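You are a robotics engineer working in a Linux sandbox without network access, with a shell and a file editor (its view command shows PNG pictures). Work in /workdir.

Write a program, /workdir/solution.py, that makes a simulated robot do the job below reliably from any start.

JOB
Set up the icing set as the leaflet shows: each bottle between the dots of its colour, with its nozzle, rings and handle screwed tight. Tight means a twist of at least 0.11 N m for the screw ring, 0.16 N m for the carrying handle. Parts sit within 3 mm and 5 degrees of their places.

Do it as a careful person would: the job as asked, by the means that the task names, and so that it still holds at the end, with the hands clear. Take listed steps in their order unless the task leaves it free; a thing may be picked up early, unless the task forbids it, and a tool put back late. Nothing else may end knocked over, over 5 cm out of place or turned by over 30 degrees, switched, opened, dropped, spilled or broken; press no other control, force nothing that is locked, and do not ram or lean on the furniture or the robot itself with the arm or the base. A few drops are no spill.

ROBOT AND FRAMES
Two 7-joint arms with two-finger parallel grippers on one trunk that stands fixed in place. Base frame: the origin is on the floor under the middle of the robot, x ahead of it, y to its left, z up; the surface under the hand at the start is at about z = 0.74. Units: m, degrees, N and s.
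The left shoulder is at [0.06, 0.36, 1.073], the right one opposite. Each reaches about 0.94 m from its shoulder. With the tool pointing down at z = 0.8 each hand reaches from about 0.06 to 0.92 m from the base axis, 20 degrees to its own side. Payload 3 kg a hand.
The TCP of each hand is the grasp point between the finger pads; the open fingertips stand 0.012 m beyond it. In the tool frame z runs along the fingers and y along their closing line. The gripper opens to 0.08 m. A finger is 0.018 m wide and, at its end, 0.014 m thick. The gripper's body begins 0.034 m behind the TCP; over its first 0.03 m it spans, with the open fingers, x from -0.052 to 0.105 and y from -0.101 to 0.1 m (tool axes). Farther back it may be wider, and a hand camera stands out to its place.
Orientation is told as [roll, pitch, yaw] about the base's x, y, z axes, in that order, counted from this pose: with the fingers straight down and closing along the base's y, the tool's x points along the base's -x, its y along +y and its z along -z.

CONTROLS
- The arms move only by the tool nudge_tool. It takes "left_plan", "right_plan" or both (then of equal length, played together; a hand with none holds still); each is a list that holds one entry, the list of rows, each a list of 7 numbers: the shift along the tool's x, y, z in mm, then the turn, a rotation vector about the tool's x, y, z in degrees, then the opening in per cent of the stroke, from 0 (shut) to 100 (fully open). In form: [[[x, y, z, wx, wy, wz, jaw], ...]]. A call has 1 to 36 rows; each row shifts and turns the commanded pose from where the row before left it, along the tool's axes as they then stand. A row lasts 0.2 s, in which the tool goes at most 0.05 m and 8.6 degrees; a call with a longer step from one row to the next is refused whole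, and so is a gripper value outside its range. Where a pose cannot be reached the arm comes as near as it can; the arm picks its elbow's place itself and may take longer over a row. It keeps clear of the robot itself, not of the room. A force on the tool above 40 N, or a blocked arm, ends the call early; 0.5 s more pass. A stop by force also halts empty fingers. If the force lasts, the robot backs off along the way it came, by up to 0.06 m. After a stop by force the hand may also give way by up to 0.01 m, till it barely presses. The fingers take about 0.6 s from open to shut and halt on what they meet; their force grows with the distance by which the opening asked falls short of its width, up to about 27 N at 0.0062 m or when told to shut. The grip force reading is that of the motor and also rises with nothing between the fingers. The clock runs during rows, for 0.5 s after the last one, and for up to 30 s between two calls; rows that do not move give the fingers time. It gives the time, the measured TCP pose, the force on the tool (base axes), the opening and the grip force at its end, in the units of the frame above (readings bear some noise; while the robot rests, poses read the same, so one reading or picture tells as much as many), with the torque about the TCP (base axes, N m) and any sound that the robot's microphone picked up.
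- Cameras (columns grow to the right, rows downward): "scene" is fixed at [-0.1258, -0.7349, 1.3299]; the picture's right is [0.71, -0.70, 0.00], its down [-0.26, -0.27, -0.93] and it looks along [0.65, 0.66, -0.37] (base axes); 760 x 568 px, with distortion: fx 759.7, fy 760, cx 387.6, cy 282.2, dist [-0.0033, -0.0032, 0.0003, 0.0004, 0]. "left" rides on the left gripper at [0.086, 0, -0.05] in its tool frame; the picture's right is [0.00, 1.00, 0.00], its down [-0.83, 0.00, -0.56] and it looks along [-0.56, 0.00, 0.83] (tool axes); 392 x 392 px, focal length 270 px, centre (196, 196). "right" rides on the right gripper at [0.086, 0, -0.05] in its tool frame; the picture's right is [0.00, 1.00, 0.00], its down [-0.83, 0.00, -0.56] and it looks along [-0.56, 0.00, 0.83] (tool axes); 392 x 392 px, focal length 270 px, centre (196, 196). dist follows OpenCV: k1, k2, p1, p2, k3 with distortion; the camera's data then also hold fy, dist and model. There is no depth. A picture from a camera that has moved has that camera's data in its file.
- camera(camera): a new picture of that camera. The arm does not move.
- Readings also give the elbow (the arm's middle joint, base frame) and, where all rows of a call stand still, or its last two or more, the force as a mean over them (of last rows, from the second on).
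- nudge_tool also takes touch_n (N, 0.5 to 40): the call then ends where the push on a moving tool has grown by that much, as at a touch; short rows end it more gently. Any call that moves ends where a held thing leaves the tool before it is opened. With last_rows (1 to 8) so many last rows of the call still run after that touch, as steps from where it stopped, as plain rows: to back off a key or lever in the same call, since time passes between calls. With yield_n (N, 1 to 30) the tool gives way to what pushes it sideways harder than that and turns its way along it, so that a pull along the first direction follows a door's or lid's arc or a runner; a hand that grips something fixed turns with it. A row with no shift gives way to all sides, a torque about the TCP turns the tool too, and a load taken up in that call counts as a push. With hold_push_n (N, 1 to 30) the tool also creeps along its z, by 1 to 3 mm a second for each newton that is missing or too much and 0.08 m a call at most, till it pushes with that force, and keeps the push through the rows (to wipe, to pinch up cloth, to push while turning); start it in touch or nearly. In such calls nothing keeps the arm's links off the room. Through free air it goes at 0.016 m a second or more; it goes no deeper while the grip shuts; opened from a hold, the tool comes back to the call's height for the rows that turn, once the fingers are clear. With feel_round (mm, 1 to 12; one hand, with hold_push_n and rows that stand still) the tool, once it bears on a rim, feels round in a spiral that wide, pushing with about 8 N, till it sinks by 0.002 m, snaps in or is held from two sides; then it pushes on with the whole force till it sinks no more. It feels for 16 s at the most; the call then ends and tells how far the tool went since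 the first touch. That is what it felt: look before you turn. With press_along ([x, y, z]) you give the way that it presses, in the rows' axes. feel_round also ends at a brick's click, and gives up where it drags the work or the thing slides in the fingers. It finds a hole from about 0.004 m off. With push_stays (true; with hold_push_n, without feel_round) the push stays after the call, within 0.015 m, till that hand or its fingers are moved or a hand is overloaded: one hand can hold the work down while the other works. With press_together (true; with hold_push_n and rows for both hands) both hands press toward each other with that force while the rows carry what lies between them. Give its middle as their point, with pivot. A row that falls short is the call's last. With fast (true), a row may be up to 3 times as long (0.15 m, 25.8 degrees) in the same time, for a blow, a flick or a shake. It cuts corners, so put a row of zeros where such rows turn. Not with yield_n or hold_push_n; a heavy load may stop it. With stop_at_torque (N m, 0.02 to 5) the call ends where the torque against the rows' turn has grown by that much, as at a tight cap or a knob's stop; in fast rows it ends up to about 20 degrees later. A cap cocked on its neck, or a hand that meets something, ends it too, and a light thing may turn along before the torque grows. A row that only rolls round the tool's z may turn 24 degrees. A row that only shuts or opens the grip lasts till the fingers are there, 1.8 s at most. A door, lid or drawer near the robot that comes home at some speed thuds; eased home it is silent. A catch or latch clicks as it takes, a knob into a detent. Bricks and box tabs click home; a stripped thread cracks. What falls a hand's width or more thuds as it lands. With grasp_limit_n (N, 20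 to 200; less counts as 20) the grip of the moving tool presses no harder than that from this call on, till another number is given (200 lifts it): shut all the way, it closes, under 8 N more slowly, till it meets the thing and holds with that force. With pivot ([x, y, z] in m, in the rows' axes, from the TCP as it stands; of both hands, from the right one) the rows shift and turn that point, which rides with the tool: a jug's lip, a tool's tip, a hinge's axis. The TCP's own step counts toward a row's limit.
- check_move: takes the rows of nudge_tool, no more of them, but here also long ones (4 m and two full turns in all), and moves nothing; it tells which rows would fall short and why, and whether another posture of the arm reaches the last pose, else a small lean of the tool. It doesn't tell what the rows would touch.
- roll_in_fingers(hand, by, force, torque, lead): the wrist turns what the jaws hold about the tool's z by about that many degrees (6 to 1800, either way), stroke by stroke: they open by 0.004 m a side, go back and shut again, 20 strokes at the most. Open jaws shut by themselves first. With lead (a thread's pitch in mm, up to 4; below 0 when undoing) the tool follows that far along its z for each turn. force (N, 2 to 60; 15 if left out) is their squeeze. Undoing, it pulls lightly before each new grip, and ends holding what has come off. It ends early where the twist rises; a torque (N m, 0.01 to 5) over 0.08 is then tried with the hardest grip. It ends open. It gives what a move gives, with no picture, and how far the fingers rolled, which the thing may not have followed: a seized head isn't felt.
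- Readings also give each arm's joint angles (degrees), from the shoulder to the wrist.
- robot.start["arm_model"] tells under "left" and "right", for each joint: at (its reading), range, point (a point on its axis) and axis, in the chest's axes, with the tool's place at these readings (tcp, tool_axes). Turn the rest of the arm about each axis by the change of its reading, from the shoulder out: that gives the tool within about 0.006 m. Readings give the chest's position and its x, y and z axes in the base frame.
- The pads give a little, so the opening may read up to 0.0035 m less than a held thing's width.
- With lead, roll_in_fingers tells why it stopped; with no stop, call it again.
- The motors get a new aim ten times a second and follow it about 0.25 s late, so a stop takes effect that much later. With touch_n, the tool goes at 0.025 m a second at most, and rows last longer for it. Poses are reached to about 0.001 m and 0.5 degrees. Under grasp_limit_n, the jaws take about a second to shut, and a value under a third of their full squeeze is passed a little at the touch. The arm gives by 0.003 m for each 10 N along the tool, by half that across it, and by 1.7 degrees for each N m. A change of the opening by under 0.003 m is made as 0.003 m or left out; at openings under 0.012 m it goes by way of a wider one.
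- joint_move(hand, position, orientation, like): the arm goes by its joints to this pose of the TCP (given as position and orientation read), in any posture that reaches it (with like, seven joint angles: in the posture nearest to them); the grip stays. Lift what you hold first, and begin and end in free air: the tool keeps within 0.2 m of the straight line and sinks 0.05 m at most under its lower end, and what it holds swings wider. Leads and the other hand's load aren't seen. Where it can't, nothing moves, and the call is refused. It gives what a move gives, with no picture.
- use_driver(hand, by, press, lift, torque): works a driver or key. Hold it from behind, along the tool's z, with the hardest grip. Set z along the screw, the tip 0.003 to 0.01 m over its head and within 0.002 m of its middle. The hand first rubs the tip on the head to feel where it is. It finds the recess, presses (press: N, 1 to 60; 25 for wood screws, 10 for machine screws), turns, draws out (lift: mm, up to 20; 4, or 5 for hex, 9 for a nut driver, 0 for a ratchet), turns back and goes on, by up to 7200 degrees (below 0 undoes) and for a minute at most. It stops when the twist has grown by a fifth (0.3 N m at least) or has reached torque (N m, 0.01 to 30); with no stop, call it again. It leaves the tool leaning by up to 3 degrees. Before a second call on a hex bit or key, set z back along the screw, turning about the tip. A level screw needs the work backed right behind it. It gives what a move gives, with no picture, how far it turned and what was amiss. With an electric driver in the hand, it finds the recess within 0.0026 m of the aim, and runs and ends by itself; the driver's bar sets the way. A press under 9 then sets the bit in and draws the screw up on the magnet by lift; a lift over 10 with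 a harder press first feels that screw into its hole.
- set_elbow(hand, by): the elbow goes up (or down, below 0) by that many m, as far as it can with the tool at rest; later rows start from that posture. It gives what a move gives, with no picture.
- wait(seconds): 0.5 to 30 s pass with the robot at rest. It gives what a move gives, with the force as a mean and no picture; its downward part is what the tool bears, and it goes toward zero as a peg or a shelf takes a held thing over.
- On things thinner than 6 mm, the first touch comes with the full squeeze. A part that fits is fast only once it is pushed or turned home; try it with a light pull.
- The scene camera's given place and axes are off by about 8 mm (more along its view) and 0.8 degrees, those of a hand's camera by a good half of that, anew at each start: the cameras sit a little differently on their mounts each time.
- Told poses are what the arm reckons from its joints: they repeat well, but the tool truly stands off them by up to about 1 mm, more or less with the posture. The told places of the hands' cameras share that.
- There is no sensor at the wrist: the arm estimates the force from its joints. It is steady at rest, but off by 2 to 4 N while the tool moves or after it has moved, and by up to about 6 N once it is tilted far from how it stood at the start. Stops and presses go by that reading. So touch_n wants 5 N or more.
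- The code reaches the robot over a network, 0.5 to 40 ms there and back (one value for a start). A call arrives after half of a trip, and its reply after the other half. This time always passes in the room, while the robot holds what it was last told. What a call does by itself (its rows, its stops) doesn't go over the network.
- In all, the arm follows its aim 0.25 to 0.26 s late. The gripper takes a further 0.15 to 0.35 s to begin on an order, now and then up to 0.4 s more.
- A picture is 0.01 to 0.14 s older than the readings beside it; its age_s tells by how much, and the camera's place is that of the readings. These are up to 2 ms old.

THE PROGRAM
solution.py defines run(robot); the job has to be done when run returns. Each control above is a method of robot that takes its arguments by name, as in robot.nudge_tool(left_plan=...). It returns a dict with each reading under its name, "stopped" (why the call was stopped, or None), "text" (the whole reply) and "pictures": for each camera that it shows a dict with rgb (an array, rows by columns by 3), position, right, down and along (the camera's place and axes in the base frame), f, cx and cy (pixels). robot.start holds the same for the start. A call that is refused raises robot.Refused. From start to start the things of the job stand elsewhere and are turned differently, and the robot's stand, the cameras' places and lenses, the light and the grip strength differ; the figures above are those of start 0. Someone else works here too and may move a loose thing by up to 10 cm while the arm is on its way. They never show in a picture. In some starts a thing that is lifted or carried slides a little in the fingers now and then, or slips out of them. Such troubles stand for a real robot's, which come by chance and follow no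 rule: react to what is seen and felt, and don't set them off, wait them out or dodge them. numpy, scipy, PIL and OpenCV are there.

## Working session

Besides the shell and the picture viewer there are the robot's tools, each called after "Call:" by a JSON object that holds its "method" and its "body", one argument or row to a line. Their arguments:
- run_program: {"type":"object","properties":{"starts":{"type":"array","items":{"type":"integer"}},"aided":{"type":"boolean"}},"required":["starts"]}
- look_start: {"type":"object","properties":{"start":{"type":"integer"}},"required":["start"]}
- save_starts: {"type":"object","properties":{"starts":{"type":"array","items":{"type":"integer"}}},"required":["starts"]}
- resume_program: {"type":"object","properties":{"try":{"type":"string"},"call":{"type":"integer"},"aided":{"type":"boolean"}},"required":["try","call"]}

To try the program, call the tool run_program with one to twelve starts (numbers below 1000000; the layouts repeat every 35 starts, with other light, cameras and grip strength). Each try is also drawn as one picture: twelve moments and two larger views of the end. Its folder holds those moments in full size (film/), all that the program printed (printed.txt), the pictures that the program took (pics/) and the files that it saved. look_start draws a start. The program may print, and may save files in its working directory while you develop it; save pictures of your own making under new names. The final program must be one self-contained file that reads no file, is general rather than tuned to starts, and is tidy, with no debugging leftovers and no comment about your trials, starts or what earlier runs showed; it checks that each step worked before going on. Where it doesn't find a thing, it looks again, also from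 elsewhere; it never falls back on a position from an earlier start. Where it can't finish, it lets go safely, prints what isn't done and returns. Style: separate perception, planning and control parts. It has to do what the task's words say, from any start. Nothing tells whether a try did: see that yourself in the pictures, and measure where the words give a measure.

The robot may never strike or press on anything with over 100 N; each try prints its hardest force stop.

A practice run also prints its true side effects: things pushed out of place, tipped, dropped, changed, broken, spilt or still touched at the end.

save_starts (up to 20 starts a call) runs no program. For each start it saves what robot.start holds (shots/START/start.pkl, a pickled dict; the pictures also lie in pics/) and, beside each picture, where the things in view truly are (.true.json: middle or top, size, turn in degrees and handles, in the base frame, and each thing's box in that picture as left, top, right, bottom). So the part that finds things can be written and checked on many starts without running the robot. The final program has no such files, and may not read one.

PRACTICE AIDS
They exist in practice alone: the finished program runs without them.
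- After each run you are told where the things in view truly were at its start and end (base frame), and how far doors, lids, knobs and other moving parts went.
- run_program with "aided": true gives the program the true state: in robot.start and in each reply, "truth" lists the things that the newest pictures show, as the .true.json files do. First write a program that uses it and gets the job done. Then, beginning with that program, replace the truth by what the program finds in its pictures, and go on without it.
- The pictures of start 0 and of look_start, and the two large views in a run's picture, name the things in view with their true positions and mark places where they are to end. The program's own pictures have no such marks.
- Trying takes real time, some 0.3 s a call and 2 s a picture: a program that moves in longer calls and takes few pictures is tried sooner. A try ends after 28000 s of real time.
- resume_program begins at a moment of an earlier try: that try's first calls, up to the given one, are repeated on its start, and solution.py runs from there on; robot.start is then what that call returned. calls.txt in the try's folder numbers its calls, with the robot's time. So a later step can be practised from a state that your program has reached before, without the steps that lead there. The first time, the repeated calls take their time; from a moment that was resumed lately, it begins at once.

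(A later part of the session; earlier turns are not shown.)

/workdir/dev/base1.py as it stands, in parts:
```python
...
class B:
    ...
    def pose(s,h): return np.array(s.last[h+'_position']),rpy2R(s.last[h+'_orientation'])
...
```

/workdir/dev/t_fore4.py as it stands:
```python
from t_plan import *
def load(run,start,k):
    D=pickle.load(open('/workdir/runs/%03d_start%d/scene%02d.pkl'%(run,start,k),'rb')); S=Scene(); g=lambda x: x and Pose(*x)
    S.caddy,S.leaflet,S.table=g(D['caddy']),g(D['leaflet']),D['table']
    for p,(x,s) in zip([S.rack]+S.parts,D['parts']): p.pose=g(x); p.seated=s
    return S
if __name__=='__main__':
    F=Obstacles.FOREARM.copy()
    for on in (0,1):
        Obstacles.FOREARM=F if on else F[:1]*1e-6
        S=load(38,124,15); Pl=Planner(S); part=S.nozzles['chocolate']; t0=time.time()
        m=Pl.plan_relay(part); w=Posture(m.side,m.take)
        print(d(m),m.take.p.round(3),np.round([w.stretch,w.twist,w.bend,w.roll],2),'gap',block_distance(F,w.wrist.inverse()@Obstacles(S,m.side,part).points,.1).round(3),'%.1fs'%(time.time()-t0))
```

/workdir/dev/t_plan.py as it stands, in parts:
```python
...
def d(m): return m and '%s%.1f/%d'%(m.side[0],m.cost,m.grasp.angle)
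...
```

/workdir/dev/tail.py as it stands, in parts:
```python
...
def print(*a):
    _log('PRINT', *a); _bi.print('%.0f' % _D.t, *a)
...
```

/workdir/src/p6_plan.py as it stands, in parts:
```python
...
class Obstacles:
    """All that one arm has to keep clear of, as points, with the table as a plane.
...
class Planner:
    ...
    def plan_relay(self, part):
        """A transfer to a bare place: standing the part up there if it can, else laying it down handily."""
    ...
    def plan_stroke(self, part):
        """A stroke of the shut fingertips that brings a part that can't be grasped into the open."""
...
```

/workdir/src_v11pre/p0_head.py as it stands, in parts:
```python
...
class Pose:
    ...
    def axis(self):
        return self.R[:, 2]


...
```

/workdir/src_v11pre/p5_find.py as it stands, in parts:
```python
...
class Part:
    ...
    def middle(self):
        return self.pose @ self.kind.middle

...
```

Call:
{"method": "run_program", "body": {
  "starts": [124,142,150,153,157,161,166,170],
  "aided": true
}}

```text
start 124: the program ran to its end; ended at 879 s after 477 calls; force stops 0; side effects: none; picture: runs/039_start124/film.png
truly, at the start (base frame, m): marble caddy middle [0.542, 0.218, 0.764], turned 7.0 degrees; chocolate icing bottle middle [0.654, 0.45, 0.789], turned -118.0 degrees; silver star nozzle middle [0.704, -0.079, 0.767], turned -102.0 degrees; pink icing bottle middle [0.639, 0.373, 0.789], turned -70.0 degrees; gold round nozzle middle [0.726, 0.029, 0.767], turned -102.0 degrees; green icing bottle middle [0.511, 0.394, 0.789], turned -112.0 degrees; blue leaf nozzle middle [0.715, -0.025, 0.767], turned -102.0 degrees; screw ring middle [0.446, 0.046, 0.747], turned -69.0 degrees; screw ring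 middle [0.498, -0.032, 0.747], turned -158.0 degrees; screw ring middle [0.586, -0.09, 0.747], turned 79.0 degrees; carrying handle middle [0.692, -0.136, 0.824], turned -102.0 degrees; nozzle rack middle [0.709, -0.054, 0.753], turned -102.0 degrees; icing set leaflet middle [0.844, 0.39, 0.873], turned -99.0 degrees
truly, at the end (base frame, m): marble caddy middle [0.542, 0.218, 0.764], turned 7.0 degrees; chocolate icing bottle middle [0.491, 0.24, 0.799], turned -113.0 degrees; silver star nozzle middle [0.491, 0.241, 0.861], turned -85.0 degrees; pink icing bottle middle [0.549, 0.163, 0.799], turned -83.0 degrees; gold round nozzle middle [0.549, 0.162, 0.861], turned -102.0 degrees; green icing bottle middle [0.587, 0.251, 0.799], turned -143.0 degrees; blue leaf nozzle middle [0.587, 0.251, 0.861], turned -80.0 degrees; screw ring middle [0.549, 0.163, 0.852], turned -68.0 degrees; screw ring middle [0.587, 0.251, 0.852], turned -66.0 degrees; screw ring middle [0.491, 0.24, 0.852], turned 128.0 degrees; carrying handle middle [0.542, 0.218, 0.85], turned -62.0 degrees
879 The icing set is assembled.
sim 879 real 1326 calls 477 views 97

start 142: the program ran to its end; ended at 522 s after 285 calls; force stops 0; side effects: none; picture: runs/039_start142/film.png
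truly, at the start (base frame, m): marble caddy middle [0.598, 0.048, 0.764], turned -91.0 degrees; chocolate icing bottle middle [0.63, 0.329, 0.789], turned -57.0 degrees; silver star nozzle middle [0.664, -0.203, 0.767], turned -88.0 degrees; pink icing bottle middle [0.655, 0.24, 0.789], turned -74.0 degrees; gold round nozzle middle [0.66, -0.093, 0.767], turned -88.0 degrees; green icing bottle middle [0.487, 0.198, 0.789], turned -158.0 degrees; blue leaf nozzle middle [0.662, -0.148, 0.767], turned -88.0 degrees; screw ring middle [0.462, -0.114, 0.747], turned -156.0 degrees; screw ring middle [0.524, -0.09, 0.747], turned -62.0 degrees; screw ring middle [0.566, -0.261, 0.747], turned -85.0 degrees; carrying handle middle [0.666, -0.261, 0.824], turned -88.0 degrees; icing set leaflet middle [0.832, 0.143, 0.873], turned -85.0 degrees; nozzle rack middle [0.663, -0.178, 0.753], turned -88.0 degrees
truly, at the end (base frame, m): marble caddy middle [0.598, 0.048, 0.764], turned -91.0 degrees; chocolate icing bottle middle [0.626, 0.097, 0.799], turned -31.0 degrees; silver star nozzle middle [0.626, 0.097, 0.861], turned 2.0 degrees; pink icing bottle middle [0.542, 0.049, 0.799], turned -91.0 degrees; gold round nozzle middle [0.543, 0.049, 0.861], turned -69.0 degrees; green icing bottle middle [0.626, -0.001, 0.799], turned -151.0 degrees; blue leaf nozzle middle [0.626, -0.001, 0.861], turned -67.0 degrees; screw ring middle [0.626, -0.001, 0.852], turned -148.0 degrees; screw ring middle [0.542, 0.049, 0.852], turned -31.0 degrees; screw ring middle [0.626, 0.097, 0.852], turned -35.0 degrees; carrying handle middle [0.598, 0.048, 0.85], turned -64.0 degrees
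522 The icing set is assembled.
sim 522 real 758 calls 285 views 63

start 150: the program ran to its end; ended at 1103 s after 463 calls; force stops 0; side effects: none; picture: runs/039_start150/film.png
truly, at the start (base frame, m): marble caddy middle [0.722, 0.113, 0.764], turned -1.0 degrees; chocolate icing bottle middle [0.647, 0.352, 0.789], turned -105.0 degrees; silver star nozzle middle [0.791, -0.134, 0.767], turned -91.0 degrees; pink icing bottle middle [0.796, 0.317, 0.789], turned 106.0 degrees; gold round nozzle middle [0.792, -0.024, 0.767], turned -91.0 degrees; green icing bottle middle [0.552, 0.262, 0.789], turned -58.0 degrees; blue leaf nozzle middle [0.791, -0.079, 0.767], turned -91.0 degrees; screw ring middle [0.665, -0.044, 0.747], turned -57.0 degrees; screw ring middle [0.623, -0.156, 0.747], turned -92.0 degrees; screw ring middle [0.727, -0.108, 0.747], turned -85.0 degrees; carrying handle middle [0.79, -0.192, 0.824], turned -91.0 degrees; nozzle rack middle [0.791, -0.109, 0.753], turned -91.0 degrees
truly, at the end (base frame, m): marble caddy middle [0.721, 0.113, 0.764], turned -1.0 degrees; chocolate icing bottle middle [0.674, 0.142, 0.799], turned -121.0 degrees; silver star nozzle middle [0.674, 0.142, 0.861], turned 28.0 degrees; pink icing bottle middle [0.72, 0.057, 0.799], turned 89.0 degrees; gold round nozzle middle [0.719, 0.058, 0.861], turned -92.0 degrees; green icing bottle middle [0.77, 0.14, 0.799], turned -151.0 degrees; blue leaf nozzle middle [0.836, 0.057, 0.749], turned -177.0 degrees; screw ring middle [0.72, 0.057, 0.852], turned -156.0 degrees; screw ring middle [0.556, -0.188, 0.747], turned -93.0 degrees; screw ring middle [0.674, 0.142, 0.852], turned 14.0 degrees; carrying handle middle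 [0.721, 0.113, 0.85], turned -177.0 degrees
1103 Not done: blue nozzle; ring green.
sim 1103 real 2743 calls 463 views 103

start 153: the program ran to its end; ended at 1358 s after 679 calls; force stops 0; side effects: none; picture: runs/039_start153/film.png
truly, at the start (base frame, m): marble caddy middle [0.539, 0.084, 0.764], turned -89.0 degrees; chocolate icing bottle middle [0.611, 0.336, 0.789], turned 96.0 degrees; silver star nozzle middle [0.76, -0.181, 0.767], turned -88.0 degrees; pink icing bottle middle [0.745, 0.174, 0.789], turned -53.0 degrees; gold round nozzle middle [0.756, -0.071, 0.767], turned -88.0 degrees; green icing bottle middle [0.767, 0.28, 0.789], turned -73.0 degrees; blue leaf nozzle middle [0.758, -0.126, 0.767], turned -88.0 degrees; screw ring middle [0.784, 0.005, 0.747], turned -120.0 degrees; screw ring middle [0.585, -0.115, 0.747], turned -142.0 degrees; screw ring middle [0.671, -0.204, 0.747], turned -89.0 degrees; carrying handle middle [0.738, -0.259, 0.759], turned -141.0 degrees; icing set leaflet middle [0.942, 0.139, 0.873], turned -84.0 degrees; nozzle rack middle [0.759, -0.156, 0.753], turned -88.0 degrees
truly, at the end (base frame, m): marble caddy middle [0.539, 0.084, 0.764], turned -89.0 degrees; chocolate icing bottle middle [0.567, 0.133, 0.799], turned 151.0 degrees; silver star nozzle middle [0.566, 0.133, 0.861], turned 101.0 degrees; pink icing bottle middle [0.483, 0.082, 0.799], turned -89.0 degrees; gold round nozzle middle [0.483, 0.082, 0.861], turned -135.0 degrees; green icing bottle middle [0.569, 0.036, 0.799], turned -59.0 degrees; blue leaf nozzle middle [0.569, 0.036, 0.861], turned -97.0 degrees; screw ring middle [0.569, 0.036, 0.852], turned 146.0 degrees; screw ring middle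 [0.483, 0.082, 0.852], turned -170.0 degrees; screw ring middle [0.567, 0.133, 0.852], turned -66.0 degrees; carrying handle middle [0.539, 0.084, 0.85], turned 127.0 degrees
1358 The icing set is assembled.
sim 1358 real 2215 calls 679 views 136

start 157: the program ran to its end; ended at 1033 s after 477 calls; force stops 0; side effects: none; picture: runs/039_start157/film.png
truly, at the start (base frame, m): marble caddy middle [0.649, 0.205, 0.764], turned 8.0 degrees; chocolate icing bottle middle [0.608, 0.497, 0.789], turned 23.0 degrees; silver star nozzle middle [0.805, -0.013, 0.767], turned -88.0 degrees; pink icing bottle middle [0.808, 0.356, 0.789], turned 174.0 degrees; gold round nozzle middle [0.8, 0.097, 0.767], turned -88.0 degrees; green icing bottle middle [0.616, 0.367, 0.789], turned -75.0 degrees; blue leaf nozzle middle [0.803, 0.042, 0.767], turned -88.0 degrees; screw ring middle [0.613, 0.042, 0.747], turned -88.0 degrees; screw ring middle [0.67, 0.065, 0.747], turned -83.0 degrees; screw ring middle [0.716, -0.052, 0.747], turned -119.0 degrees; carrying handle middle [0.807, -0.071, 0.824], turned -88.0 degrees; nozzle rack middle [0.804, 0.012, 0.753], turned -88.0 degrees
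truly, at the end (base frame, m): marble caddy middle [0.649, 0.205, 0.764], turned 8.0 degrees; chocolate icing bottle middle [0.597, 0.225, 0.799], turned 68.0 degrees; silver star nozzle middle [0.756, -0.041, 0.749], turned -156.0 degrees; pink icing bottle middle [0.657, 0.15, 0.799], turned 98.0 degrees; gold round nozzle middle [0.658, 0.15, 0.861], turned -146.0 degrees; green icing bottle middle [0.693, 0.24, 0.799], turned -52.0 degrees; blue leaf nozzle middle [0.693, 0.24, 0.861], turned -18.0 degrees; screw ring middle [0.657, 0.15, 0.852], turned 14.0 degrees; screw ring middle [0.461, 0.019, 0.747], turned -91.0 degrees; screw ring middle [0.693, 0.24, 0.852], turned -50.0 degrees; carrying handle middle [0.649, 0.205, 0.85], turned -39.0 degrees
1033 Not done: silver nozzle; ring chocolate.
sim 1033 real 1904 calls 477 views 101

start 161: the program ran to its end; ended at 1004 s after 540 calls; force stops 0; side effects: none; picture: runs/039_start161/film.png
truly, at the start (base frame, m): marble caddy middle [0.64, 0.197, 0.764], turned 11.0 degrees; chocolate icing bottle middle [0.64, 0.441, 0.789], turned -84.0 degrees; silver star nozzle middle [0.779, -0.11, 0.767], turned -88.0 degrees; pink icing bottle middle [0.761, 0.401, 0.789], turned -70.0 degrees; gold round nozzle middle [0.774, -0.001, 0.767], turned -88.0 degrees; green icing bottle middle [0.687, 0.357, 0.789], turned -75.0 degrees; blue leaf nozzle middle [0.776, -0.055, 0.767], turned -88.0 degrees; screw ring middle [0.622, 0.027, 0.747], turned -96.0 degrees; screw ring middle [0.565, -0.024, 0.747], turned -70.0 degrees; screw ring middle [0.579, -0.103, 0.747], turned -157.0 degrees; carrying handle middle [0.781, -0.168, 0.824], turned -88.0 degrees; nozzle rack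 middle [0.777, -0.085, 0.753], turned -88.0 degrees
truly, at the end (base frame, m): marble caddy middle [0.64, 0.197, 0.764], turned 11.0 degrees; chocolate icing bottle middle [0.588, 0.216, 0.799], turned -109.0 degrees; silver star nozzle middle [0.589, 0.215, 0.861], turned -88.0 degrees; pink icing bottle middle [0.651, 0.142, 0.799], turned -169.0 degrees; gold round nozzle middle [0.652, 0.142, 0.861], turned 155.0 degrees; green icing bottle middle [0.683, 0.233, 0.799], turned 41.0 degrees; blue leaf nozzle middle [0.683, 0.233, 0.861], turned -25.0 degrees; screw ring middle [0.651, 0.142, 0.852], turned -96.0 degrees; screw ring middle [0.683, 0.233, 0.852], turned -51.0 degrees; screw ring middle [0.588, 0.216, 0.852], turned -130.0 degrees; carrying handle middle [0.64, 0.197, 0.85], turned -167.0 degrees
1004 The icing set is assembled.
sim 1004 real 1457 calls 540 views 109

start 166: the program ran to its end; ended at 1699 s after 816 calls; force stops 0; side effects: none; picture: runs/039_start166/film.png
truly, at the start (base frame, m): marble caddy middle [0.725, 0.193, 0.764], turned -88.0 degrees; chocolate icing bottle middle [0.629, 0.478, 0.789], turned 107.0 degrees; silver star nozzle middle [0.771, -0.122, 0.767], turned -99.0 degrees; pink icing bottle middle [0.774, 0.395, 0.789], turned -119.0 degrees; gold round nozzle middle [0.789, -0.014, 0.767], turned -99.0 degrees; green icing bottle middle [0.553, 0.347, 0.789], turned -98.0 degrees; blue leaf nozzle middle [0.78, -0.068, 0.767], turned -99.0 degrees; screw ring middle [0.691, 0.015, 0.747], turned -74.0 degrees; screw ring middle [0.659, -0.061, 0.747], turned -104.0 degrees; screw ring middle [0.689, -0.129, 0.747], turned -99.0 degrees; carrying handle middle [0.752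, -0.196, 0.76], turned -79.0 degrees; icing set leaflet middle [0.948, 0.268, 0.873], turned -89.0 degrees; nozzle rack middle [0.775, -0.098, 0.753], turned -99.0 degrees
truly, at the end (base frame, m): marble caddy middle [0.725, 0.193, 0.764], turned -88.0 degrees; chocolate icing bottle middle [0.751, 0.242, 0.799], turned 152.0 degrees; silver star nozzle middle [0.469, 0.08, 0.749], turned -12.0 degrees; pink icing bottle middle [0.67, 0.19, 0.799], turned -88.0 degrees; gold round nozzle middle [0.67, 0.191, 0.861], turned -60.0 degrees; green icing bottle middle [0.756, 0.145, 0.799], turned -148.0 degrees; blue leaf nozzle middle [0.756, 0.145, 0.861], turned -85.0 degrees; screw ring middle [0.6, -0.087, 0.747], turned 118.0 degrees; screw ring middle [0.756, 0.145, 0.852], turned -55.0 degrees; screw ring middle [0.67, 0.19, 0.852], turned -37.0 degrees; carrying handle middle [0.725, 0.193, 0.85], turned -69.0 degrees
1699 Not done: silver nozzle; ring chocolate.
sim 1699 real 3368 calls 816 views 159

start 170: the program ran to its end; ended at 1353 s after 655 calls; force stops 0; side effects: none; picture: runs/039_start170/film.png
truly, at the start (base frame, m): marble caddy middle [0.546, 0.077, 0.764], turned -95.0 degrees; chocolate icing bottle middle [0.681, 0.449, 0.789], turned 65.0 degrees; silver star nozzle middle [0.714, -0.176, 0.767], turned -104.0 degrees; pink icing bottle middle [0.685, 0.226, 0.789], turned -70.0 degrees; gold round nozzle middle [0.74, -0.069, 0.767], turned -104.0 degrees; green icing bottle middle [0.577, 0.234, 0.789], turned 98.0 degrees; blue leaf nozzle middle [0.727, -0.122, 0.767], turned -104.0 degrees; screw ring middle [0.525, -0.074, 0.747], turned -70.0 degrees; screw ring middle [0.536, -0.143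, 0.747], turned -128.0 degrees; screw ring middle [0.479, -0.204, 0.747], turned -74.0 degrees; carrying handle middle [0.7, -0.232, 0.824], turned -104.0 degrees; icing set leaflet middle [0.845, 0.284, 0.873], turned -88.0 degrees; nozzle rack middle [0.72, -0.151, 0.753], turned -104.0 degrees
truly, at the end (base frame, m): marble caddy middle [0.546, 0.077, 0.764], turned -94.0 degrees; chocolate icing bottle middle [0.577, 0.123, 0.799], turned 55.0 degrees; silver star nozzle middle [0.578, 0.123, 0.861], turned -66.0 degrees; pink icing bottle middle [0.491, 0.081, 0.799], turned 176.0 degrees; gold round nozzle middle [0.491, 0.08, 0.861], turned -2.0 degrees; green icing bottle middle [0.57, 0.026, 0.799], turned 116.0 degrees; blue leaf nozzle middle [0.57, 0.026, 0.861], turned -103.0 degrees; screw ring middle [0.491, 0.081, 0.852], turned -70.0 degrees; screw ring middle [0.57, 0.026, 0.852], turned -79.0 degrees; screw ring middle [0.577, 0.123, 0.852], turned -42.0 degrees; carrying handle middle [0.546, 0.077, 0.85], turned -78.0 degrees
1353 The icing set is assembled.
sim 1353 real 2478 calls 655 views 127
```

```bash
cd /workdir && cp final_v10.py solution.py; for s in 150 157 166; do echo "=== $s"; grep -n "DROP\|PRINT\|STEP\|DUMP.*\(relay\|drag\)\|^ *[0-9.]* --  *\(drag\|hand_over\|make_room\)" runs/039_start$s/log.txt | cut -d: -f2- | cut -c1-170 | grep -v "STEP.* ok tries 1"; done
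```

```text
=== 150
 102.4 DROP green bottle after 0.121 at [0.649, 0.206, 0.872]
 104.1 PRINT Setback: dropped green bottle.
 154.1     DUMP 3 relay
 189.8     DUMP 6 relay
 237.8 STEP green bottle ok tries 2 148s
 300.0 DROP blue nozzle after 0.148 at [0.786, -0.017, 0.901]
 301.7 PRINT Setback: dropped blue nozzle.
 335.6 -- make_room blue nozzle
 335.6     DUMP 9 drag
 335.6 -- drag blue nozzle
 397.4 -- make_room blue nozzle
 397.4     DUMP 12 drag
 397.4 -- drag blue nozzle
 470.5 -- make_room blue nozzle
 470.5     DUMP 15 drag
 470.5 -- drag blue nozzle
 540.8 -- make_room blue nozzle
 540.8     DUMP 18 drag
 540.8 -- drag blue nozzle
 606.2 -- make_room blue nozzle
 606.2     DUMP 21 drag
 606.2 -- drag blue nozzle
 677.2 -- make_room blue nozzle
 677.2 PRINT Setback: no way was found to take the blue nozzle.
 722.3 -- make_room blue nozzle
 722.3 PRINT Setback: no way was found to take the blue nozzle.
 768.7 -- make_room blue nozzle
 768.7 PRINT Setback: no way was found to take the blue nozzle.
 816.0 STEP blue nozzle FAILED tries 4 532s
 892.2 DROP ring after 0.145 at [0.67, -0.035, 0.924]
 893.9 PRINT Setback: dropped ring.
 960.0 STEP ring pink ok tries 2 91s
 960.0 STEP ring green skipped tries 0 0s
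 993.7     DUMP 32 relay
1006.5 DROP handle after 0.087 at [0.715, -0.141, 0.932]
1008.2 PRINT Setback: dropped handle.
1031.9     DUMP 35 relay
1097.6 STEP handle ok tries 2 104s
1103.2 PRINT Not done: blue nozzle; ring green.
=== 157
  98.9 DROP green bottle after 0.245 at [0.692, 0.24, 0.885]
 100.7 PRINT Setback: dropped green bottle.
 152.4 STEP green bottle ok tries 2 68s
 188.1 DROP gold nozzle after 0.160 at [0.741, 0.119, 0.901]
 189.8 PRINT Setback: dropped gold nozzle.
 215.7 -- make_room gold nozzle
 215.7     DUMP 5 relay
 267.1 -- make_room gold nozzle
 267.1     DUMP 6 relay
 339.2     DUMP 9 relay
 370.8 -- hand_over
 450.9 STEP gold nozzle ok tries 2 276s
 464.1 DROP blue nozzle after 0.119 at [0.786, 0.074, 0.902]
 465.8 PRINT Setback: dropped blue nozzle.
 515.5 STEP blue nozzle ok tries 2 65s
 531.4 DROP silver nozzle after 0.167 at [0.781, 0.015, 0.942]
 533.9 PRINT Setback: dropped silver nozzle.
 579.0 -- make_room silver nozzle
 579.0     DUMP 14 relay
 617.0 -- make_room silver nozzle
 617.0     DUMP 15 relay
 659.0 DROP ring after 0.183 at [0.566, 0.052, 0.805]
 660.7 PRINT Setback: dropped ring.
 694.5 -- make_room silver nozzle
 694.5     DUMP 18 relay
 741.2 DROP handle after 0.129 at [0.697, -0.084, 0.932]
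 742.9 PRINT Setback: dropped handle.
 764.8 -- make_room silver nozzle
 764.8     DUMP 21 relay
 815.2 -- make_room silver nozzle
 815.2     DUMP 22 relay
 854.7 PRINT Setback: the fingers met something on the way to the silver nozzle.
 882.8 STEP silver nozzle FAILED tries 4 367s
 915.8 DROP ring after 0.049 at [0.614, 0.043, 0.843]
 917.5 PRINT Setback: dropped ring.
 975.9 STEP ring pink ok tries 2 93s
1001.0 STEP ring chocolate skipped tries 0 0s
1033.0 PRINT Not done: silver nozzle; ring chocolate.
=== 166
  87.3 DROP pink bottle after 0.235 at [0.675, 0.199, 0.886]
  89.4 PRINT Setback: dropped pink bottle.
 115.2     DUMP 3 relay
 156.9     DUMP 6 relay
 206.5 STEP pink bottle ok tries 2 206s
 221.9 DROP green bottle after 0.259 at [0.654, 0.247, 0.96]
 223.6 PRINT Setback: dropped green bottle.
 270.6 STEP green bottle ok tries 2 64s
 311.6 DROP gold nozzle after 0.242 at [0.717, 0.112, 0.9]
 313.3 PRINT Setback: dropped gold nozzle.
 368.6 STEP gold nozzle ok tries 2 78s
 386.6 DROP blue nozzle after 0.260 at [0.759, 0.112, 0.901]
 388.4 PRINT Setback: dropped blue nozzle.
 413.5 -- make_room blue nozzle
 413.5     DUMP 13 drag
 413.5 -- drag blue nozzle
 481.8 -- make_room blue nozzle
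 481.8     DUMP 16 drag
 481.8 -- drag blue nozzle
 550.8 -- make_room blue nozzle
 550.8     DUMP 19 drag
 550.8 -- drag blue nozzle
 621.2 -- make_room blue nozzle
 621.2     DUMP 22 drag
 621.2 -- drag blue nozzle
 690.9 -- make_room blue nozzle
 690.9     DUMP 25 drag
 690.9 -- drag blue nozzle
 763.0 -- make_room blue nozzle
 763.0     DUMP 28 drag
 763.0 -- drag blue nozzle
 842.7     DUMP 31 relay
 890.6     DUMP 34 relay
 908.3 -- hand_over
 988.5 STEP blue nozzle ok tries 2 620s
 988.5     DUMP 35 relay
1009.1 DROP silver nozzle after 0.080 at [0.688, -0.081, 0.8]
1010.9 PRINT Setback: dropped silver nozzle.
1037.6 -- make_room silver nozzle
1037.6     DUMP 38 relay
1080.5 DROP ring after 0.183 at [0.552, -0.032, 0.804]
1082.2 PRINT Setback: dropped ring.
1100.5     DUMP 41 relay
1124.5 -- hand_over
1189.4 PRINT Setback: stopped in row 11 (left hand): the held thing left the tool; the commanded pose is now the measured one.
1228.2     DUMP 44 relay
1244.7 -- hand_over
1279.8 PRINT Setback: stopped in row 1 (right hand): the held thing left the tool; the commanded pose is now the measured one.
1318.5 STEP silver nozzle FAILED tries 4 330s
1341.3 DROP ring after 0.174 at [0.687, 0.051, 0.924]
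1343.0 PRINT Setback: dropped ring.
1378.2     DUMP 49 relay
1405.4 -- hand_over
1460.9 PRINT Setback: stopped in row 6 (left hand): the held thing left the tool; the commanded pose is now the measured one.
1527.0 STEP ring pink ok tries 3 208s
1550.8 STEP ring chocolate skipped tries 0 0s
1562.0     DUMP 53 relay
1592.1 DROP handle after 0.241 at [0.511, -0.112, 0.875]
1593.8 PRINT Setback: dropped handle.
1618.4     DUMP 56 relay
1695.3 STEP handle ok tries 2 144s
1698.8 PRINT Not done: silver nozzle; ring chocolate.
```

```bash
cd /workdir/dev && cat > t_fore5.py <<'E'
from t_fore4 import *
F=Obstacles.FOREARM.copy()
run,start,col=39,int(sys.argv[1]),sys.argv[2]
for k in map(int,sys.argv[3:]):
    out=[]
    for on in (0,1):
        Obstacles.FOREARM=F if on else F[:1]*1e-6
        S=load(run,start,k); Pl=Planner(S); part=S.nozzles[col]; t0=time.time()
        m=Pl.plan_relay(part); st=None if m else Pl.plan_stroke(part)
        out.append('%s %s %.0fs'%(d(m),st and (st.side,st.manner,'%.1f'%st.cost,(st.goal.p-part.pose.p).round(3).tolist()),time.time()-t0))
    print(start,k,part.middle.round(3),part.pose.axis.round(2),*out,sep=' | ',flush=True)
E
grep "DUMP" ../runs/039_start150/log.txt | sed -n 20,28p; (python t_fore5.py 150 green 9 15 21 23 > /tmp/g1.txt 2>&1 &); python t_fore5.py 166 green 13 19 25; sleep 20; cat /tmp/g1.txt
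```

```text
 599.3     DUMP 20 inspect
 606.2     DUMP 21 drag
 653.3     DUMP 22 search
 665.9     DUMP 23 inspect
 677.2     DUMP 24 search
 712.9     DUMP 25 inspect
 722.3     DUMP 26 search
 757.7     DUMP 27 inspect
 768.7     DUMP 28 search
166 | 13 | [0.67  0.104 0.75 ] | [ 0.94 -0.23 -0.26] | None ('left', 'hook', '13.0', [-0.15, 0.0, 0.0]) 131s | None ('left', 'hook', '13.0', [-0.15, 0.0, 0.0]) 109s
166 | 19 | [0.663 0.109 0.75 ] | [ 0.89 -0.38 -0.26] | None ('left', 'hook', '12.8', [-0.145, 0.039, 0.0]) 79s | None ('left', 'hook', '12.8', [-0.145, 0.039, 0.0]) 85s
Still running in the background as job /tmp/bash_jobs.1000/b24dd7b8a06b (pid 18433).
```

```bash
cd /workdir && cat src/p7_ctrl.py | sed -n 235,770p
```

```text
        self.go(arm, pose)

    def look_at(self, arm, target, distance, swing=0, elevation=65):
        """A list with one view of a point, or with none if the arm can't get a sight of it."""
        pose = self.planner.viewpoint(arm.side, target, distance, swing, elevation)
        if pose is None:
            return []
        self.travel(arm, pose)
        return [arm.look()]

    def nearest_arm(self, point):
        return min(self.arms.values(), key=lambda arm: np.linalg.norm(point - shoulder(arm.side))
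                   - 0.05 * (arm.pose.gap(parking_pose(arm.side))[0] > 0.02))

    # Finding things

    def sweep(self, arm, x=0.62):
        """Views of an arm's side of the table from high up."""
        arm.jaw = STROKE
        views = []
        for y in (0.44, 0.24, 0.04) if arm.side == "left" else (-0.28, -0.1):
            target = vec(x, y, TABLE)
            views += self.look_at(arm, target, 0.44, -SIDES[arm.side] * bearing(target - shoulder(arm.side)), 76)
        return views

    def calibrate_camera(self, arm, views):
        centre = self.scene.caddy @ (CADDY_HEIGHT * UP)
        for swings in ((40, -30, -100), (10, -60, 70)):
            for swing in swings:
                views += self.look_at(arm, centre, 0.26, swing, 62)
            result = calibrate(views, self.scene.caddy)
            if result:
                arm.mount, caddy = result
                for view in views:
                    view.remount(arm.mount)
                return caddy
        raise Setback(f"the {arm.side} camera could not be calibrated")

    def survey(self):
        scene, left, right = self.scene, self.arms["left"], self.arms["right"]
        views = []
        for x in (0.62, 0.52, 0.7):
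            views += self.sweep(left, x)
            scene.caddy, scene.leaflet = find_caddy(views), find_leaflet(views)
            if scene.caddy and scene.leaflet:
                break
        else:
            raise Setback("the caddy or the leaflet was not found")
        scene.caddy = self.calibrate_camera(left, views)
        more = self.sweep(right)
        self.calibrate_camera(right, more)
        views += more
        scene.table, scene.leaflet = find_table(views), find_leaflet(views) or scene.leaflet
        for swing in (30, -30) if scene.find(scene.rack, views, least=Scene.HINTED) else ():
            views += self.look_at(right, scene.rack.middle + 0.03 * UP, 0.38, swing, 62)
        scene.read(views)
        self.surveyed = True

    def look_round(self, point):
        """Yields ever more views of the surroundings of a point."""
        arm, views = self.nearest_arm(point), []
        arm.jaw = STROKE
        for distance, stances in ((0.3, ((40, 62), (-45, 62))), (0.38, ((-100, 75), (75, 55)))):
            for swing, elevation in stances:
                views += self.look_at(arm, vec(*point[:2], TABLE + 0.02), distance, swing, elevation)
            if views:
                yield views

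    def look_for(self, part):
        """Yields ever more views in which to seek a lost part: (views, the point it is near, the support to ask)."""
        near = part.last_seen
        for views in () if near is None else self.look_round(near):
            yield views, near, Scene.FOUND
        for x, least in ((0.62, Scene.SEEN), (0.48, Scene.HINTED), (0.76, Scene.HINTED)):
            views = [view for arm in self.arms.values() for view in self.sweep(arm, x)]
            if views:
                self.scene.table = find_table(views, self.scene.table)
                yield views, None, least

    def search(self, part):
        """Looks for a lost part, and inspects the likeliest sightings until one is borne out."""
        fits, inspected = [], []
        for views, near, least in self.look_for(part):
            fits = sorted(fits + self.scene.sightings(part, views, near), key=lambda fit: -fit.support)
            fresh = (fit for fit in fits if fit.support > least
                     and all(np.linalg.norm(fit.pose @ part.kind.middle - point) > 0.02 for point in inspected))
            for fit in itertools.islice(fresh, 3):
                part.pose = fit.pose
                inspected.append(part.middle)
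                if self.inspect(part):
                    return
        part.last_seen = None
        raise Setback(f"the {part.name} was not found")

    def search_caddy(self):
        """Finds the caddy again, and checks that what was put on it is still there."""
        scene = self.scene
        for views in self.look_round(scene.caddy.p):
            if not scene.confirm_caddy(views):
                scene.move_caddy(find_caddy(views) or scene.caddy)
            if scene.confirm_caddy(views):
                self.caddy_in_doubt = False
                for colour in (c for c in COLOURS if c not in self.tight):
                    for part in (part for part in (scene.bottles[colour], scene.nozzles[colour]) if part.seated):
                        fit = scene.measure(part, part.pose, views)
                        if fit.seen > 0.3 and fit.support < Scene.HINTED:
                            part.lose()
                return
        raise Setback("the caddy was not found")

    def doubt_caddy(self, what):
        self.caddy_in_doubt = True
        raise Setback(f"the {what} was not where it had been")

    # Taking and placing

    def measure_grip(self, arm):
        """Looks at the part in the fingers and notes how it lies there. Returns the view."""
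        part, grip = arm.load
        view = arm.look()
        if not arm.grips():
            raise Setback(f"the {part.name} left the fingers")
        fit = fit_held(part, grip, view)
        if fit.support > 0.3:
            part.pose, arm.load = fit.pose, (part, view.tool.inverse() @ fit.pose)
        return view

    def inspect(self, part):
        """Measures a part from two sides at close range. Returns False, and gives it up for lost, if it isn't there."""
        for _ in range(3):
            arm, views, point = self.nearest_arm(part.middle), [], part.middle
            arm.jaw = STROKE
            for tool in self.planner.close_viewpoints(arm.side, part):
                self.travel(arm, tool)
                views.append(arm.look())
            if not self.scene.find(part, views, point):
                break
            if np.linalg.norm(part.middle - point) < 0.03:
                part.close_views = views
                return True
        part.lose()
        return False

    def locate(self, part):
        """Makes sure of a part's pose: inspects it if it has fallen over, and searches for it if it is lost."""
        if part.pose and not part.close_views and not is_upright(part.pose):
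            self.inspect(part)
        if part.pose is None:
            self.search(part)

    def approach(self, part, move):
        """Brings open fingers round a part. Returns the arm, or None if the part lies otherwise than planned for."""
        scene, arm = self.scene, self.arms[move.side]
        arm.jaw = max(move.grasp.opening, 0.05)
        self.travel(arm, move.take.backed(Planner.HOVER))
        view, before = arm.look(), part.pose
        scene.update([view], part)
        if not scene.confirm(part, [view]) or part.close_views and not scene.confirm(part, part.close_views + [view]):
            part.close_views = []
            if not scene.find(part, [view], part.middle, Scene.CERTAIN):
                part.lose()
            return None
        take = (part.pose @ before.inverse() @ move.take if part.kind.name == "bottle" or not is_upright(before)
                else move.take.shifted(part.pose.p - before.p))
        room = Obstacles(scene, arm.side, part).clearance(take, move.grasp.opening, retreat=Planner.HOVER)
        if take.gap(move.take)[0] > 0.006 or room < 0.0015 or strain(arm.side, take) == np.inf:
            return None
        part.misses[move.grasp.key] += 1
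        arm.close_in(part, move.grasp, take)
        return arm

    def take(self, part, move):
        """Grasps a part and lifts it. Returns the arm, or None if the part lies otherwise than was planned for.

        A handle that sits cocked on its peg is set straight first, as it would take the rack along.
        """
        arm = self.approach(part, move)
        if arm:
            arm.shut_on(part)
            part.misses.clear()
            if part is self.scene.handle and 4 < angle_between(part.pose.axis, UP) < 30:
                arm.straight(self.placing_pose(arm, arm.aim, Pose(part.pose.p)))
            arm.straight(arm.aim.shifted(0.03 * UP))
        return arm

    def placing_pose(self, arm, near, goal):
        """The tool pose close to near that puts the held part's base and axis on a goal."""
        part, grip = arm.load
        R = aligning(near.R @ grip.axis, goal.axis) @ near.R
        if part.kind.name == "bottle":
            sideways = goal.R.T @ R @ grip.R[:, 0]
            R = turn(goal.axis, -wrap(bearing(sideways), 90)) @ R
        return Pose(goal.p - R @ grip.p, R)

    def set_down(self, arm, near, goal):
        """Puts the held part on the table."""
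        part = arm.load[0]
        self.travel(arm, self.placing_pose(arm, near, goal).shifted(0.04 * UP))
        self.measure_grip(arm)
        place = self.placing_pose(arm, near, goal)
        arm.straight(place.shifted(0.035 * UP))
        arm.feel(place.shifted(-0.008 * UP), 6)
        part.pose = place @ arm.load[1]
        arm.withdraw()
        if not is_upright(goal):
            part.lose()

    def hand_over(self, giver, move):
        """Holds a part out for the other hand, which takes it over. Returns that hand and its move."""
        part, onward = giver.load[0], move.onward
        taker = self.arms[onward.side]
        part.misses[move.grasp.key] += 1
        self.travel(giver, self.placing_pose(giver, move.place, move.goal))
        taker.jaw = onward.grasp.opening
        self.go(taker, onward.take.backed(Planner.HOVER))
        self.measure_grip(giver)
        giver.straight(self.placing_pose(giver, move.place, move.goal))
        taker.close_in(part, onward.grasp, onward.take)
        taker.shut_on(part)
        giver.withdraw()
        part.misses.clear()
        return taker, onward

    def relay(self, part, move):
        """Brings a part to a bare place, from where it is easier to take."""
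        arm = self.take(part, move)
        if arm and move.onward:
            arm, move = self.hand_over(arm, move)
        if arm:
            self.set_down(arm, move.place, move.goal)

    def drag(self, part, stroke):
        """Draws or pushes a part that can't be grasped where it is into the open, with the shut fingertips."""
        arm, first, pushing = self.arms[stroke.side], stroke.first, stroke.manner == "push"
        arm.jaw = 0.0
        part.misses[stroke.manner] += 1
        self.travel(arm, first.shifted(0.02 * UP).backed(Planner.HOVER))
        arm.straight(first.shifted(0.02 * UP))
        if arm.feel(first if pushing else first.shifted(-0.005 * UP), 6):
            arm.straight(arm.aim.shifted((0.002 if pushing else -0.002) * UP))
        arm.feel(arm.aim.shifted(stroke.last.p - first.p), 15)
        arm.straight(arm.aim.backed(Planner.HOVER))
        part.pose = stroke.goal
        part.lose()

    def make_room(self, part, move):
        """Moves a neighbour aside if that makes a part much easier to take. Returns whether it set about it.

        The first time, the part is only put off, as the other steps may clear the way.
        """
        other = self.planner.plan_clearing(part, move.cost if move else np.inf)
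        if other and other.kind is part.kind and part not in self.put_off:
            self.put_off.add(part)
            raise Setback(f"the {part.name} is hemmed in")
        if other:
            self.locate(other)
            move = self.planner.plan_relay(other)
            if move:
                self.relay(other, move)
        return other is not None

    def fetch(self, part, goal, straight=False):
        """Takes a part with a hand that can bring it to a goal, by way of a bare place if need be."""
        planner = self.planner
        for _ in range(10):
            self.locate(part)
            direct = planner.plan(part, [(0, goal)], straight) if part.pose.axis[2] > 0.5 else None
            move = direct
            if direct is None or direct.cost > 3.3:
                detour = planner.plan_relay(part)
                move = detour if detour and (direct is None or detour.cost + 1.5 < direct.cost) else direct
                move = move or planner.plan_stroke(part)
                if (move is None or move.cost > 3.3) and self.make_room(part, move):
                    continue
            if move is None:
                part.lose()
                raise Setback(f"no way was found to take the {part.name}")
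            if move is not direct:
                (self.drag if isinstance(move, Stroke) else self.relay)(part, move)
            elif self.take(part, move):
                return self.arms[move.side], move
        raise Setback(f"the {part.name} could not be brought within reach")

    def is_down(self, arm, goal):
        """Whether the held part has come down on a goal. If it seems not, it may have slid in the fingers."""
        part = arm.load[0]
        if part.pose.p[2] - goal.p[2] > 0.003:
            self.measure_grip(arm)
        return part.pose.p[2] - goal.p[2] <= 0.003 or self.scene.is_on_thread(part)

    def lower_onto(self, arm, place, goal, depth):
        """Lowers the held part onto a goal and gropes for the way in if it lands on a rim. Returns whether it is in."""
        threaded = arm.load[0].kind.name in self.THREADS
        offsets = np.vstack([0 * UP, circle(0.0012, 0, 6), circle(0.0023, 0, 9)])
        for offset in offsets if threaded else offsets[:1]:
            aim = place.shifted(offset + (goal.p - place @ arm.load[1].p)[2] * UP)
            arm.straight(aim.shifted((depth + 0.005) * UP))
            arm.feel(aim.shifted(-0.005 * UP), 6)
            if self.is_down(arm, goal):
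                return True
        if not threaded:
            arm.feel_round(4)
        return not threaded and self.is_down(arm, goal)

    def insert(self, arm, move, locate, depth, gap):
        """Puts the held part onto the goal that locate measures in a view; it goes in by depth."""
        self.travel(arm, self.placing_pose(arm, move.place, move.goal).shifted((depth + gap) * UP))
        for _ in range(3):
            goal = locate(self.measure_grip(arm))
            place = self.placing_pose(arm, move.place, goal)
            if self.lower_onto(arm, place, goal, depth):
                return goal
            arm.straight(place.shifted((depth + gap) * UP))
        raise Setback(f"the {arm.load[0].name} would not go in")

    def sits_at(self, arm, part, goal, slack):
        """Whether a part is seen at a goal, from where the hand is or else from other sides."""
        views = [arm.look()]
        for swing in (45, -45, None):
            fit = self.scene.measure(part, goal, views, 0.0015)
            if fit.support > Scene.SEEN and fit.pose.gap(goal)[0] < slack:
                part.pose = fit.pose
                return True
            if swing:
                views += self.look_at(arm, goal @ part.shape.middle, 0.22, swing, 55)
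        return False

    def seat(self, part, goal, locate, depth, gap):
        """Puts a part into its socket and checks that it sits there."""
        self.locate(part)
        if part.pose.gap(goal)[0] > 0.003 or not is_upright(part.pose):
            arm, move = self.fetch(part, goal)
            goal = self.insert(arm, move, locate, depth, gap)
            arm.withdraw()
            if not self.sits_at(arm, part, goal, 0.004):
                part.lose()
                raise Setback(f"the {part.name} was not seen in its place")
        part.seated = True

    def start_thread(self, part, goal, locate, depth):
        """Puts a part on its thread and leaves the open fingers round it, in line with the thread."""
        arm, move = self.fetch(part, goal, straight=True)
        self.insert(arm, move, locate, depth, 0.012)
        arm.release()
        part.seated, self.turned[part] = True, 0
        arm.straight(Pose(part.pose.p + move.grasp.height * UP, move.place.R))
        return arm

    def resume_thread(self, part):
        """Brings open fingers round a part that is on its thread already."""
        part.pose, part.seated = Pose(part.pose.p), True
        move = self.planner.plan(part, [(0, part.pose)], straight=True)
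        arm = move and self.approach(part, move)
        if not arm:
            raise Setback(f"the {part.name} could not be taken up again")
        return arm

    def take_off(self, arm, part):
        """Turns a part back off its thread, and lifts it clear if it is free.

        A light pull tells that for the handle. A bottle would come along unfelt, so a ring must be reported free.
        """
        thread = self.THREADS[part.kind.name]
        _, stopped = arm.roll(-min(self.turned.pop(part) + 600, 1800), 2 * thread.torque, -thread.lead)
        part.pose, part.seated = Pose(arm.aim.p - arm.grasp.height * UP), False
        if "still held" in stopped or part is self.scene.handle:
            arm.shut_on(part)
            if not arm.feel(arm.aim.shifted(0.045 * UP), 8):
                return
        arm.withdraw()
        part.lose()

    def tighten(self, arm, part, seat):
        """Turns a part until it stops twice at the torque; undoes it if that comes too early or not at all."""
        thread, stops = self.THREADS[part.kind.name], 0
        while stops < 2 and self.turned[part] < 1.6 * thread.travel:
            turned, stopped = arm.roll(120 if stops else 720, thread.torque, thread.lead)
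            if "hold nothing" in stopped:
                part.lose()
                raise Setback(f"the {part.name} left its thread")
            self.turned[part] += max(turned, 20)
            stops = stops + 1 if "torque asked" in stopped else 0
        if stops < 2 or self.turned[part] < 0.5 * thread.travel:
            self.take_off(arm, part)
            raise Setback(f"the {part.name} did not run down its thread")
        part.pose = seat
        arm.withdraw()
        arm.unwind()
        if not self.sits_at(arm, part, seat, 0.005):
            raise Setback(f"the {part.name} was not seen in its place")

    def screw(self, part, start, locate, depth):
        """Puts a part on the thread that begins at start, unless it stands there already, and turns it tight."""
        self.locate(part)
        if self.scene.is_on_thread(part) and part.pose.gap(start)[0] < 0.02:
            arm = self.resume_thread(part)
        else:
            arm = self.start_thread(part, start, locate, depth)
        self.tighten(arm, part, min(self.scene.seats(part), key=lambda seat: seat.gap(start)[0]))

    # The leaflet's steps

    def measure_caddy(self, view):
        if not self.scene.confirm_caddy([view]):
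            self.doubt_caddy("caddy")

    def measure_bottle(self, colour, view):
        if not self.scene.confirm(self.scene.bottles[colour], [view]):
            self.doubt_caddy(f"{colour} bottle")

    def seat_bottle(self, colour):
        def locate(view):
            self.measure_caddy(view)
            return self.scene.pocket(colour)

        self.seat(self.scene.bottles[colour], self.scene.pocket(colour), locate, CADDY_HEIGHT - POCKET_FLOOR, 0.04)

    def seat_nozzle(self, colour):
        def locate(view):
            self.measure_bottle(colour, view)
            return self.scene.on_neck(colour, NECK_TOP - SPIGOT)

        self.seat(self.scene.nozzles[colour], self.scene.on_neck(colour, NECK_TOP - SPIGOT), locate, SPIGOT, 0.022)

    def screw_ring(self, colour):
        def locate(view):
            self.measure_bottle(colour, view)
            return scene.on_neck(colour, RING_START)

        def rank(ring):
            distance = ring.pose.gap(start)[0] if ring.pose else np.inf
            return distance > 0.02, scene.is_on_thread(ring), ring.pose is None, ring in self.put_off, distance

        scene, start = self.scene, self.scene.on_neck(colour, RING_START)
        ring = min((ring for ring in scene.rings if ring not in self.tight.values()), key=rank)
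        self.screw(ring, start, locate, 0.0365)
        self.tight[colour] = ring

    def screw_handle(self):
        def locate(view):
            self.measure_caddy(view)
            return self.scene.on_stud(HANDLE_START)

        self.screw(self.scene.handle, self.scene.on_stud(HANDLE_START), locate, 0.009)
        self.tight["caddy"] = self.scene.handle

    # The whole job

    def open_stages(self):
        """What is still to do, stage by stage in the leaflet's order; each step is (what is amiss, its action)."""
        scene = self.scene
        stages = [
            [(f"the {c} bottle is not in its pocket", partial(self.seat_bottle, c))
             for c in COLOURS if not scene.bottles[c].seated],
            [(f"the {c} bottle has no nozzle", partial(self.seat_nozzle, c))
             for c in COLOURS if not scene.nozzles[c].seated],
            [(f"the {c} bottle has no tight ring", partial(self.screw_ring, c))
             for c in COLOURS if c not in self.tight],
            [("the handle is not tight on the caddy", self.screw_handle)] if "caddy" not in self.tight else []]
        return [stage for stage in stages if stage]

    def put_aside(self, arm):
        """Lifts the held part clear and stands it on a bare place, or else lays it back as it was."""
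        arm.straight(arm.aim.shifted(np.clip(1.05 - arm.aim.p[2], 0, 0.05) * UP))
        landing = self.planner.landing(arm.side, arm.load[0], arm.grasp)
        self.set_down(arm, *(landing[1:] if landing else arm.origin))

    def free_hands(self):
        """Puts down what a hand still holds and draws the fingers clear. A part on its thread is left there."""
        for arm in self.arms.values():
            if arm.load:
                arm.check_hold()
                self.caddy_in_doubt |= arm.load is None and np.linalg.norm((arm.pose.p - self.scene.caddy.p)[:2]) < 0.2
        for arm in sorted(self.arms.values(), key=lambda arm: arm.load is not None):
            if arm.load and not self.arms[OTHER[arm.side]].load and not self.scene.is_on_thread(arm.load[0]):
                self.put_aside(arm)
            elif arm.grasp:
                arm.withdraw()

    def prepare(self):
        """Frees the hands and finds whatever is unknown, in doubt or has been dropped."""
        self.free_hands()
        if not self.surveyed:
            self.survey()
        for _ in range(2):
            for part in self.scene.parts:
                if part.pose is None and part.last_seen is not None:
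                    self.search(part)
            if self.caddy_in_doubt:
                self.search_caddy()

    def let_go(self):
        """Lowers on the spot what a hand could not put down in a proper place."""
        for arm in self.arms.values():
            if arm.load:
                arm.set_jaw(0.0)
                arm.give_up()
                arm.withdraw()
                self.caddy_in_doubt = True

    def finish(self):
        self.free_hands()
        for arm in self.arms.values():
            self.park(arm)

    def attempt(self, *actions):
        """Runs some actions. Any failure counts as a setback, so that the hands can always be freed afterward."""
        try:
            for action in actions:
                action()
            return True
        except Exception as setback:
            print(f"Setback: {setback}.")
            return False

    def insist(self, action):
        return self.attempt(action) or any(self.attempt(self.let_go, action) for _ in range(4))

    def perform(self):
        """Works through the stages in order, trying each step several times. Returns what is left undone."""
        tries = Counter()
        while self.open_stages() and self.insist(self.prepare):
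            amiss, action = min(self.open_stages()[0], key=lambda step: tries[step[0]])
            if tries[amiss] == self.ATTEMPTS or max(arm.clock for arm in self.arms.values()) > self.PATIENCE:
                break
            tries[amiss] += 1
            self.attempt(action)
        self.insist(self.finish)
        return [amiss for stage in self.open_stages() for amiss, _ in stage]


def run(robot):
    undone = Job(robot).perform()
    print("Not done: " + "; ".join(undone) + "." if undone else "The icing set is assembled.")
```

```bash
cd /workdir && cat /tmp/g1.txt; cat /tmp/bash_jobs.1000/b24dd7b8a06b/stdout; ./J 39 166 413 500 200; grep -n "ATTEMPTS\|PATIENCE" src/p7_ctrl.py | head -3
```

```text
150 | 9 | [0.759 0.054 0.783] | [-0.3   0.91 -0.28] | None ('right', 'draw', '21.8', [0.03, 0.0, 0.0]) 210s | None ('right', 'draw', '21.8', [0.03, 0.0, 0.0]) 184s
 599.3     DUMP 20 inspect
 606.2     DUMP 21 drag
 653.3     DUMP 22 search
 665.9     DUMP 23 inspect
 677.2     DUMP 24 search
 712.9     DUMP 25 inspect
 722.3     DUMP 26 search
 757.7     DUMP 27 inspect
 768.7     DUMP 28 search
166 | 13 | [0.67  0.104 0.75 ] | [ 0.94 -0.23 -0.26] | None ('left', 'hook', '13.0', [-0.15, 0.0, 0.0]) 131s | None ('left', 'hook', '13.0', [-0.15, 0.0, 0.0]) 109s
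166 | 19 | [0.663 0.109 0.75 ] | [ 0.89 -0.38 -0.26] | None ('left', 'hook', '12.8', [-0.145, 0.039, 0.0]) 79s | None ('left', 'hook', '12.8', [-0.145, 0.039, 0.0]) 85s
 413.5 #240 nudge l 6 [0.694,0.2458,0.9666] [0,6,-59] op 0.0796 j-5,26,18,99,-14,61,-40 
 413.5 == seat_nozzle green
 413.5 handover blue nozzle 3.0s None
 413.5 plan blue nozzle 2.4s None
 413.5 plan blue nozzle 2.0s None
 413.5 plan blue nozzle 2.4s None
 413.5 plan blue nozzle 3.6s None
 413.5 plan blue nozzle 3.4s None
 413.5 plan blue nozzle 3.1s None
 413.5 plan blue nozzle 3.9s None
 413.5 plan blue nozzle 3.6s None
 413.5 -- make_room blue nozzle
 413.5 -- drag blue nozzle
 445.7 #242 nudge l 8 [0.6675,0.142,0.9137] [12,16,-106] op 0.0 j4,26,20,111,-40,41,-57 
 447.6 #243 nudge l 7 [0.6444,0.0534,0.8673] [-0,36,-150] op 0.0 j16,33,18,109,-70,43,-65 
 449.0 #244 nudge l 4 [0.6948,0.083,0.7863] [-0,36,-150] op 0.0 j16,46,13,98,-76,39,-64 
 451.3 #245 nudge l 9 {touch_n: 6} [0.6951,0.083,0.7624] [-0,36,-150] op 0.0 j17,49,12,97,-77,38,-62 
 459.0 #246 nudge l 36 {touch_n: 15} [0.5876,0.0829,0.7614] [-0,36,-150] op 0.0 j21,38,11,116,-84,37,-46 
 462.6 #247 nudge l 15 {touch_n: 15} [0.5432,0.0829,0.761] [-0,36,-150] op 0.0 j23,35,12,122,-86,38,-41 
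 463.9 #248 nudge l 4 [0.4919,0.0542,0.8413] [0,36,-150] op 0.0 j24,21,17,131,-74,41,-47 
 463.9 == search blue nozzle
 466.2 #249 nudge l 8 [0.4815,0.0672,0.8824] [9,20,-96] op 0.0799 j19,15,20,131,-39,46,-28 
 468.3 #250 nudge l 8 [0.47,0.0805,0.9256] [8,9,-40] op 0.0799 j18,8,19,131,-14,51,5 
 470.4 #251 nudge l 8 [0.4604,0.0921,0.9659] [-0,6,11] op 0.0799 j16,-1,17,135,6,50,40 
 470.4 TRUE blue leaf nozzle [0.665,0.107,0.748] yaw 81.0 tilt 104 was [0.672,0.102,0.749]
 472.6 #253 nudge l 7 [0.4831,0.1307,0.9663] [0,4,-36] op 0.0799 j14,-1,14,136,-0,50,-7 
 474.3 #254 nudge l 6 [0.5029,0.162,0.9657] [0,6,-74] op 0.0799 j13,-0,13,135,-6,49,-45 
 474.3 find blue nozzle [65,66] 1.6s | 0.87 at [0.6671,0.1076,0.748] tilt 104.9 err [2.1,0.6,-0] tilt 104 | 0.54 at [0.6579,0.111,0.7605] tilt 0.0 err [-7.1,4,12.5] tilt 104
 474.3 -- inspect blue nozzle
 477.8 #256 nudge l 8 [0.5984,0.1503,0.9382] [0,-1,-33] op 0.0799 j13,14,9,121,-3,44,-9 
 479.9 #258 nudge l 7 [0.6264,0.1193,0.8967] [-0,-0,12] op 0.0799 j21,24,2,113,-2,42,37 
 481.8 #259 nudge l 7 [0.6544,0.0882,0.8566] [0,-1,58] op 0.0799 j30,34,-5,103,3,43,80 
 481.8 find blue nozzle [67,68] 1.3s | 0.79 at [0.6654,0.1079,0.7491] tilt 105.0 err [0.4,0.9,1.1] tilt 104 | 0.78 at [0.6654,0.1079,0.749] tilt 105.1 err [0.4,0.9,1] tilt 104
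 481.8 handover blue nozzle 4.2s None
 481.8 plan blue nozzle 3.5s None
 481.8 plan blue nozzle 3.5s None
 481.8 plan blue nozzle 3.2s None
 481.8 plan blue nozzle 3.4s None
 481.8 plan blue nozzle 4.7s None
 481.8 plan blue nozzle 5.5s None
 481.8 plan blue nozzle 6.8s None
 481.8 plan blue nozzle 5.7s None
 481.8 -- make_room blue nozzle
 481.8 -- drag blue nozzle
209:    ATTEMPTS, PATIENCE = 12, 3600
758:            if tries[amiss] == self.ATTEMPTS or max(arm.clock for arm in self.arms.values()) > self.PATIENCE:
```

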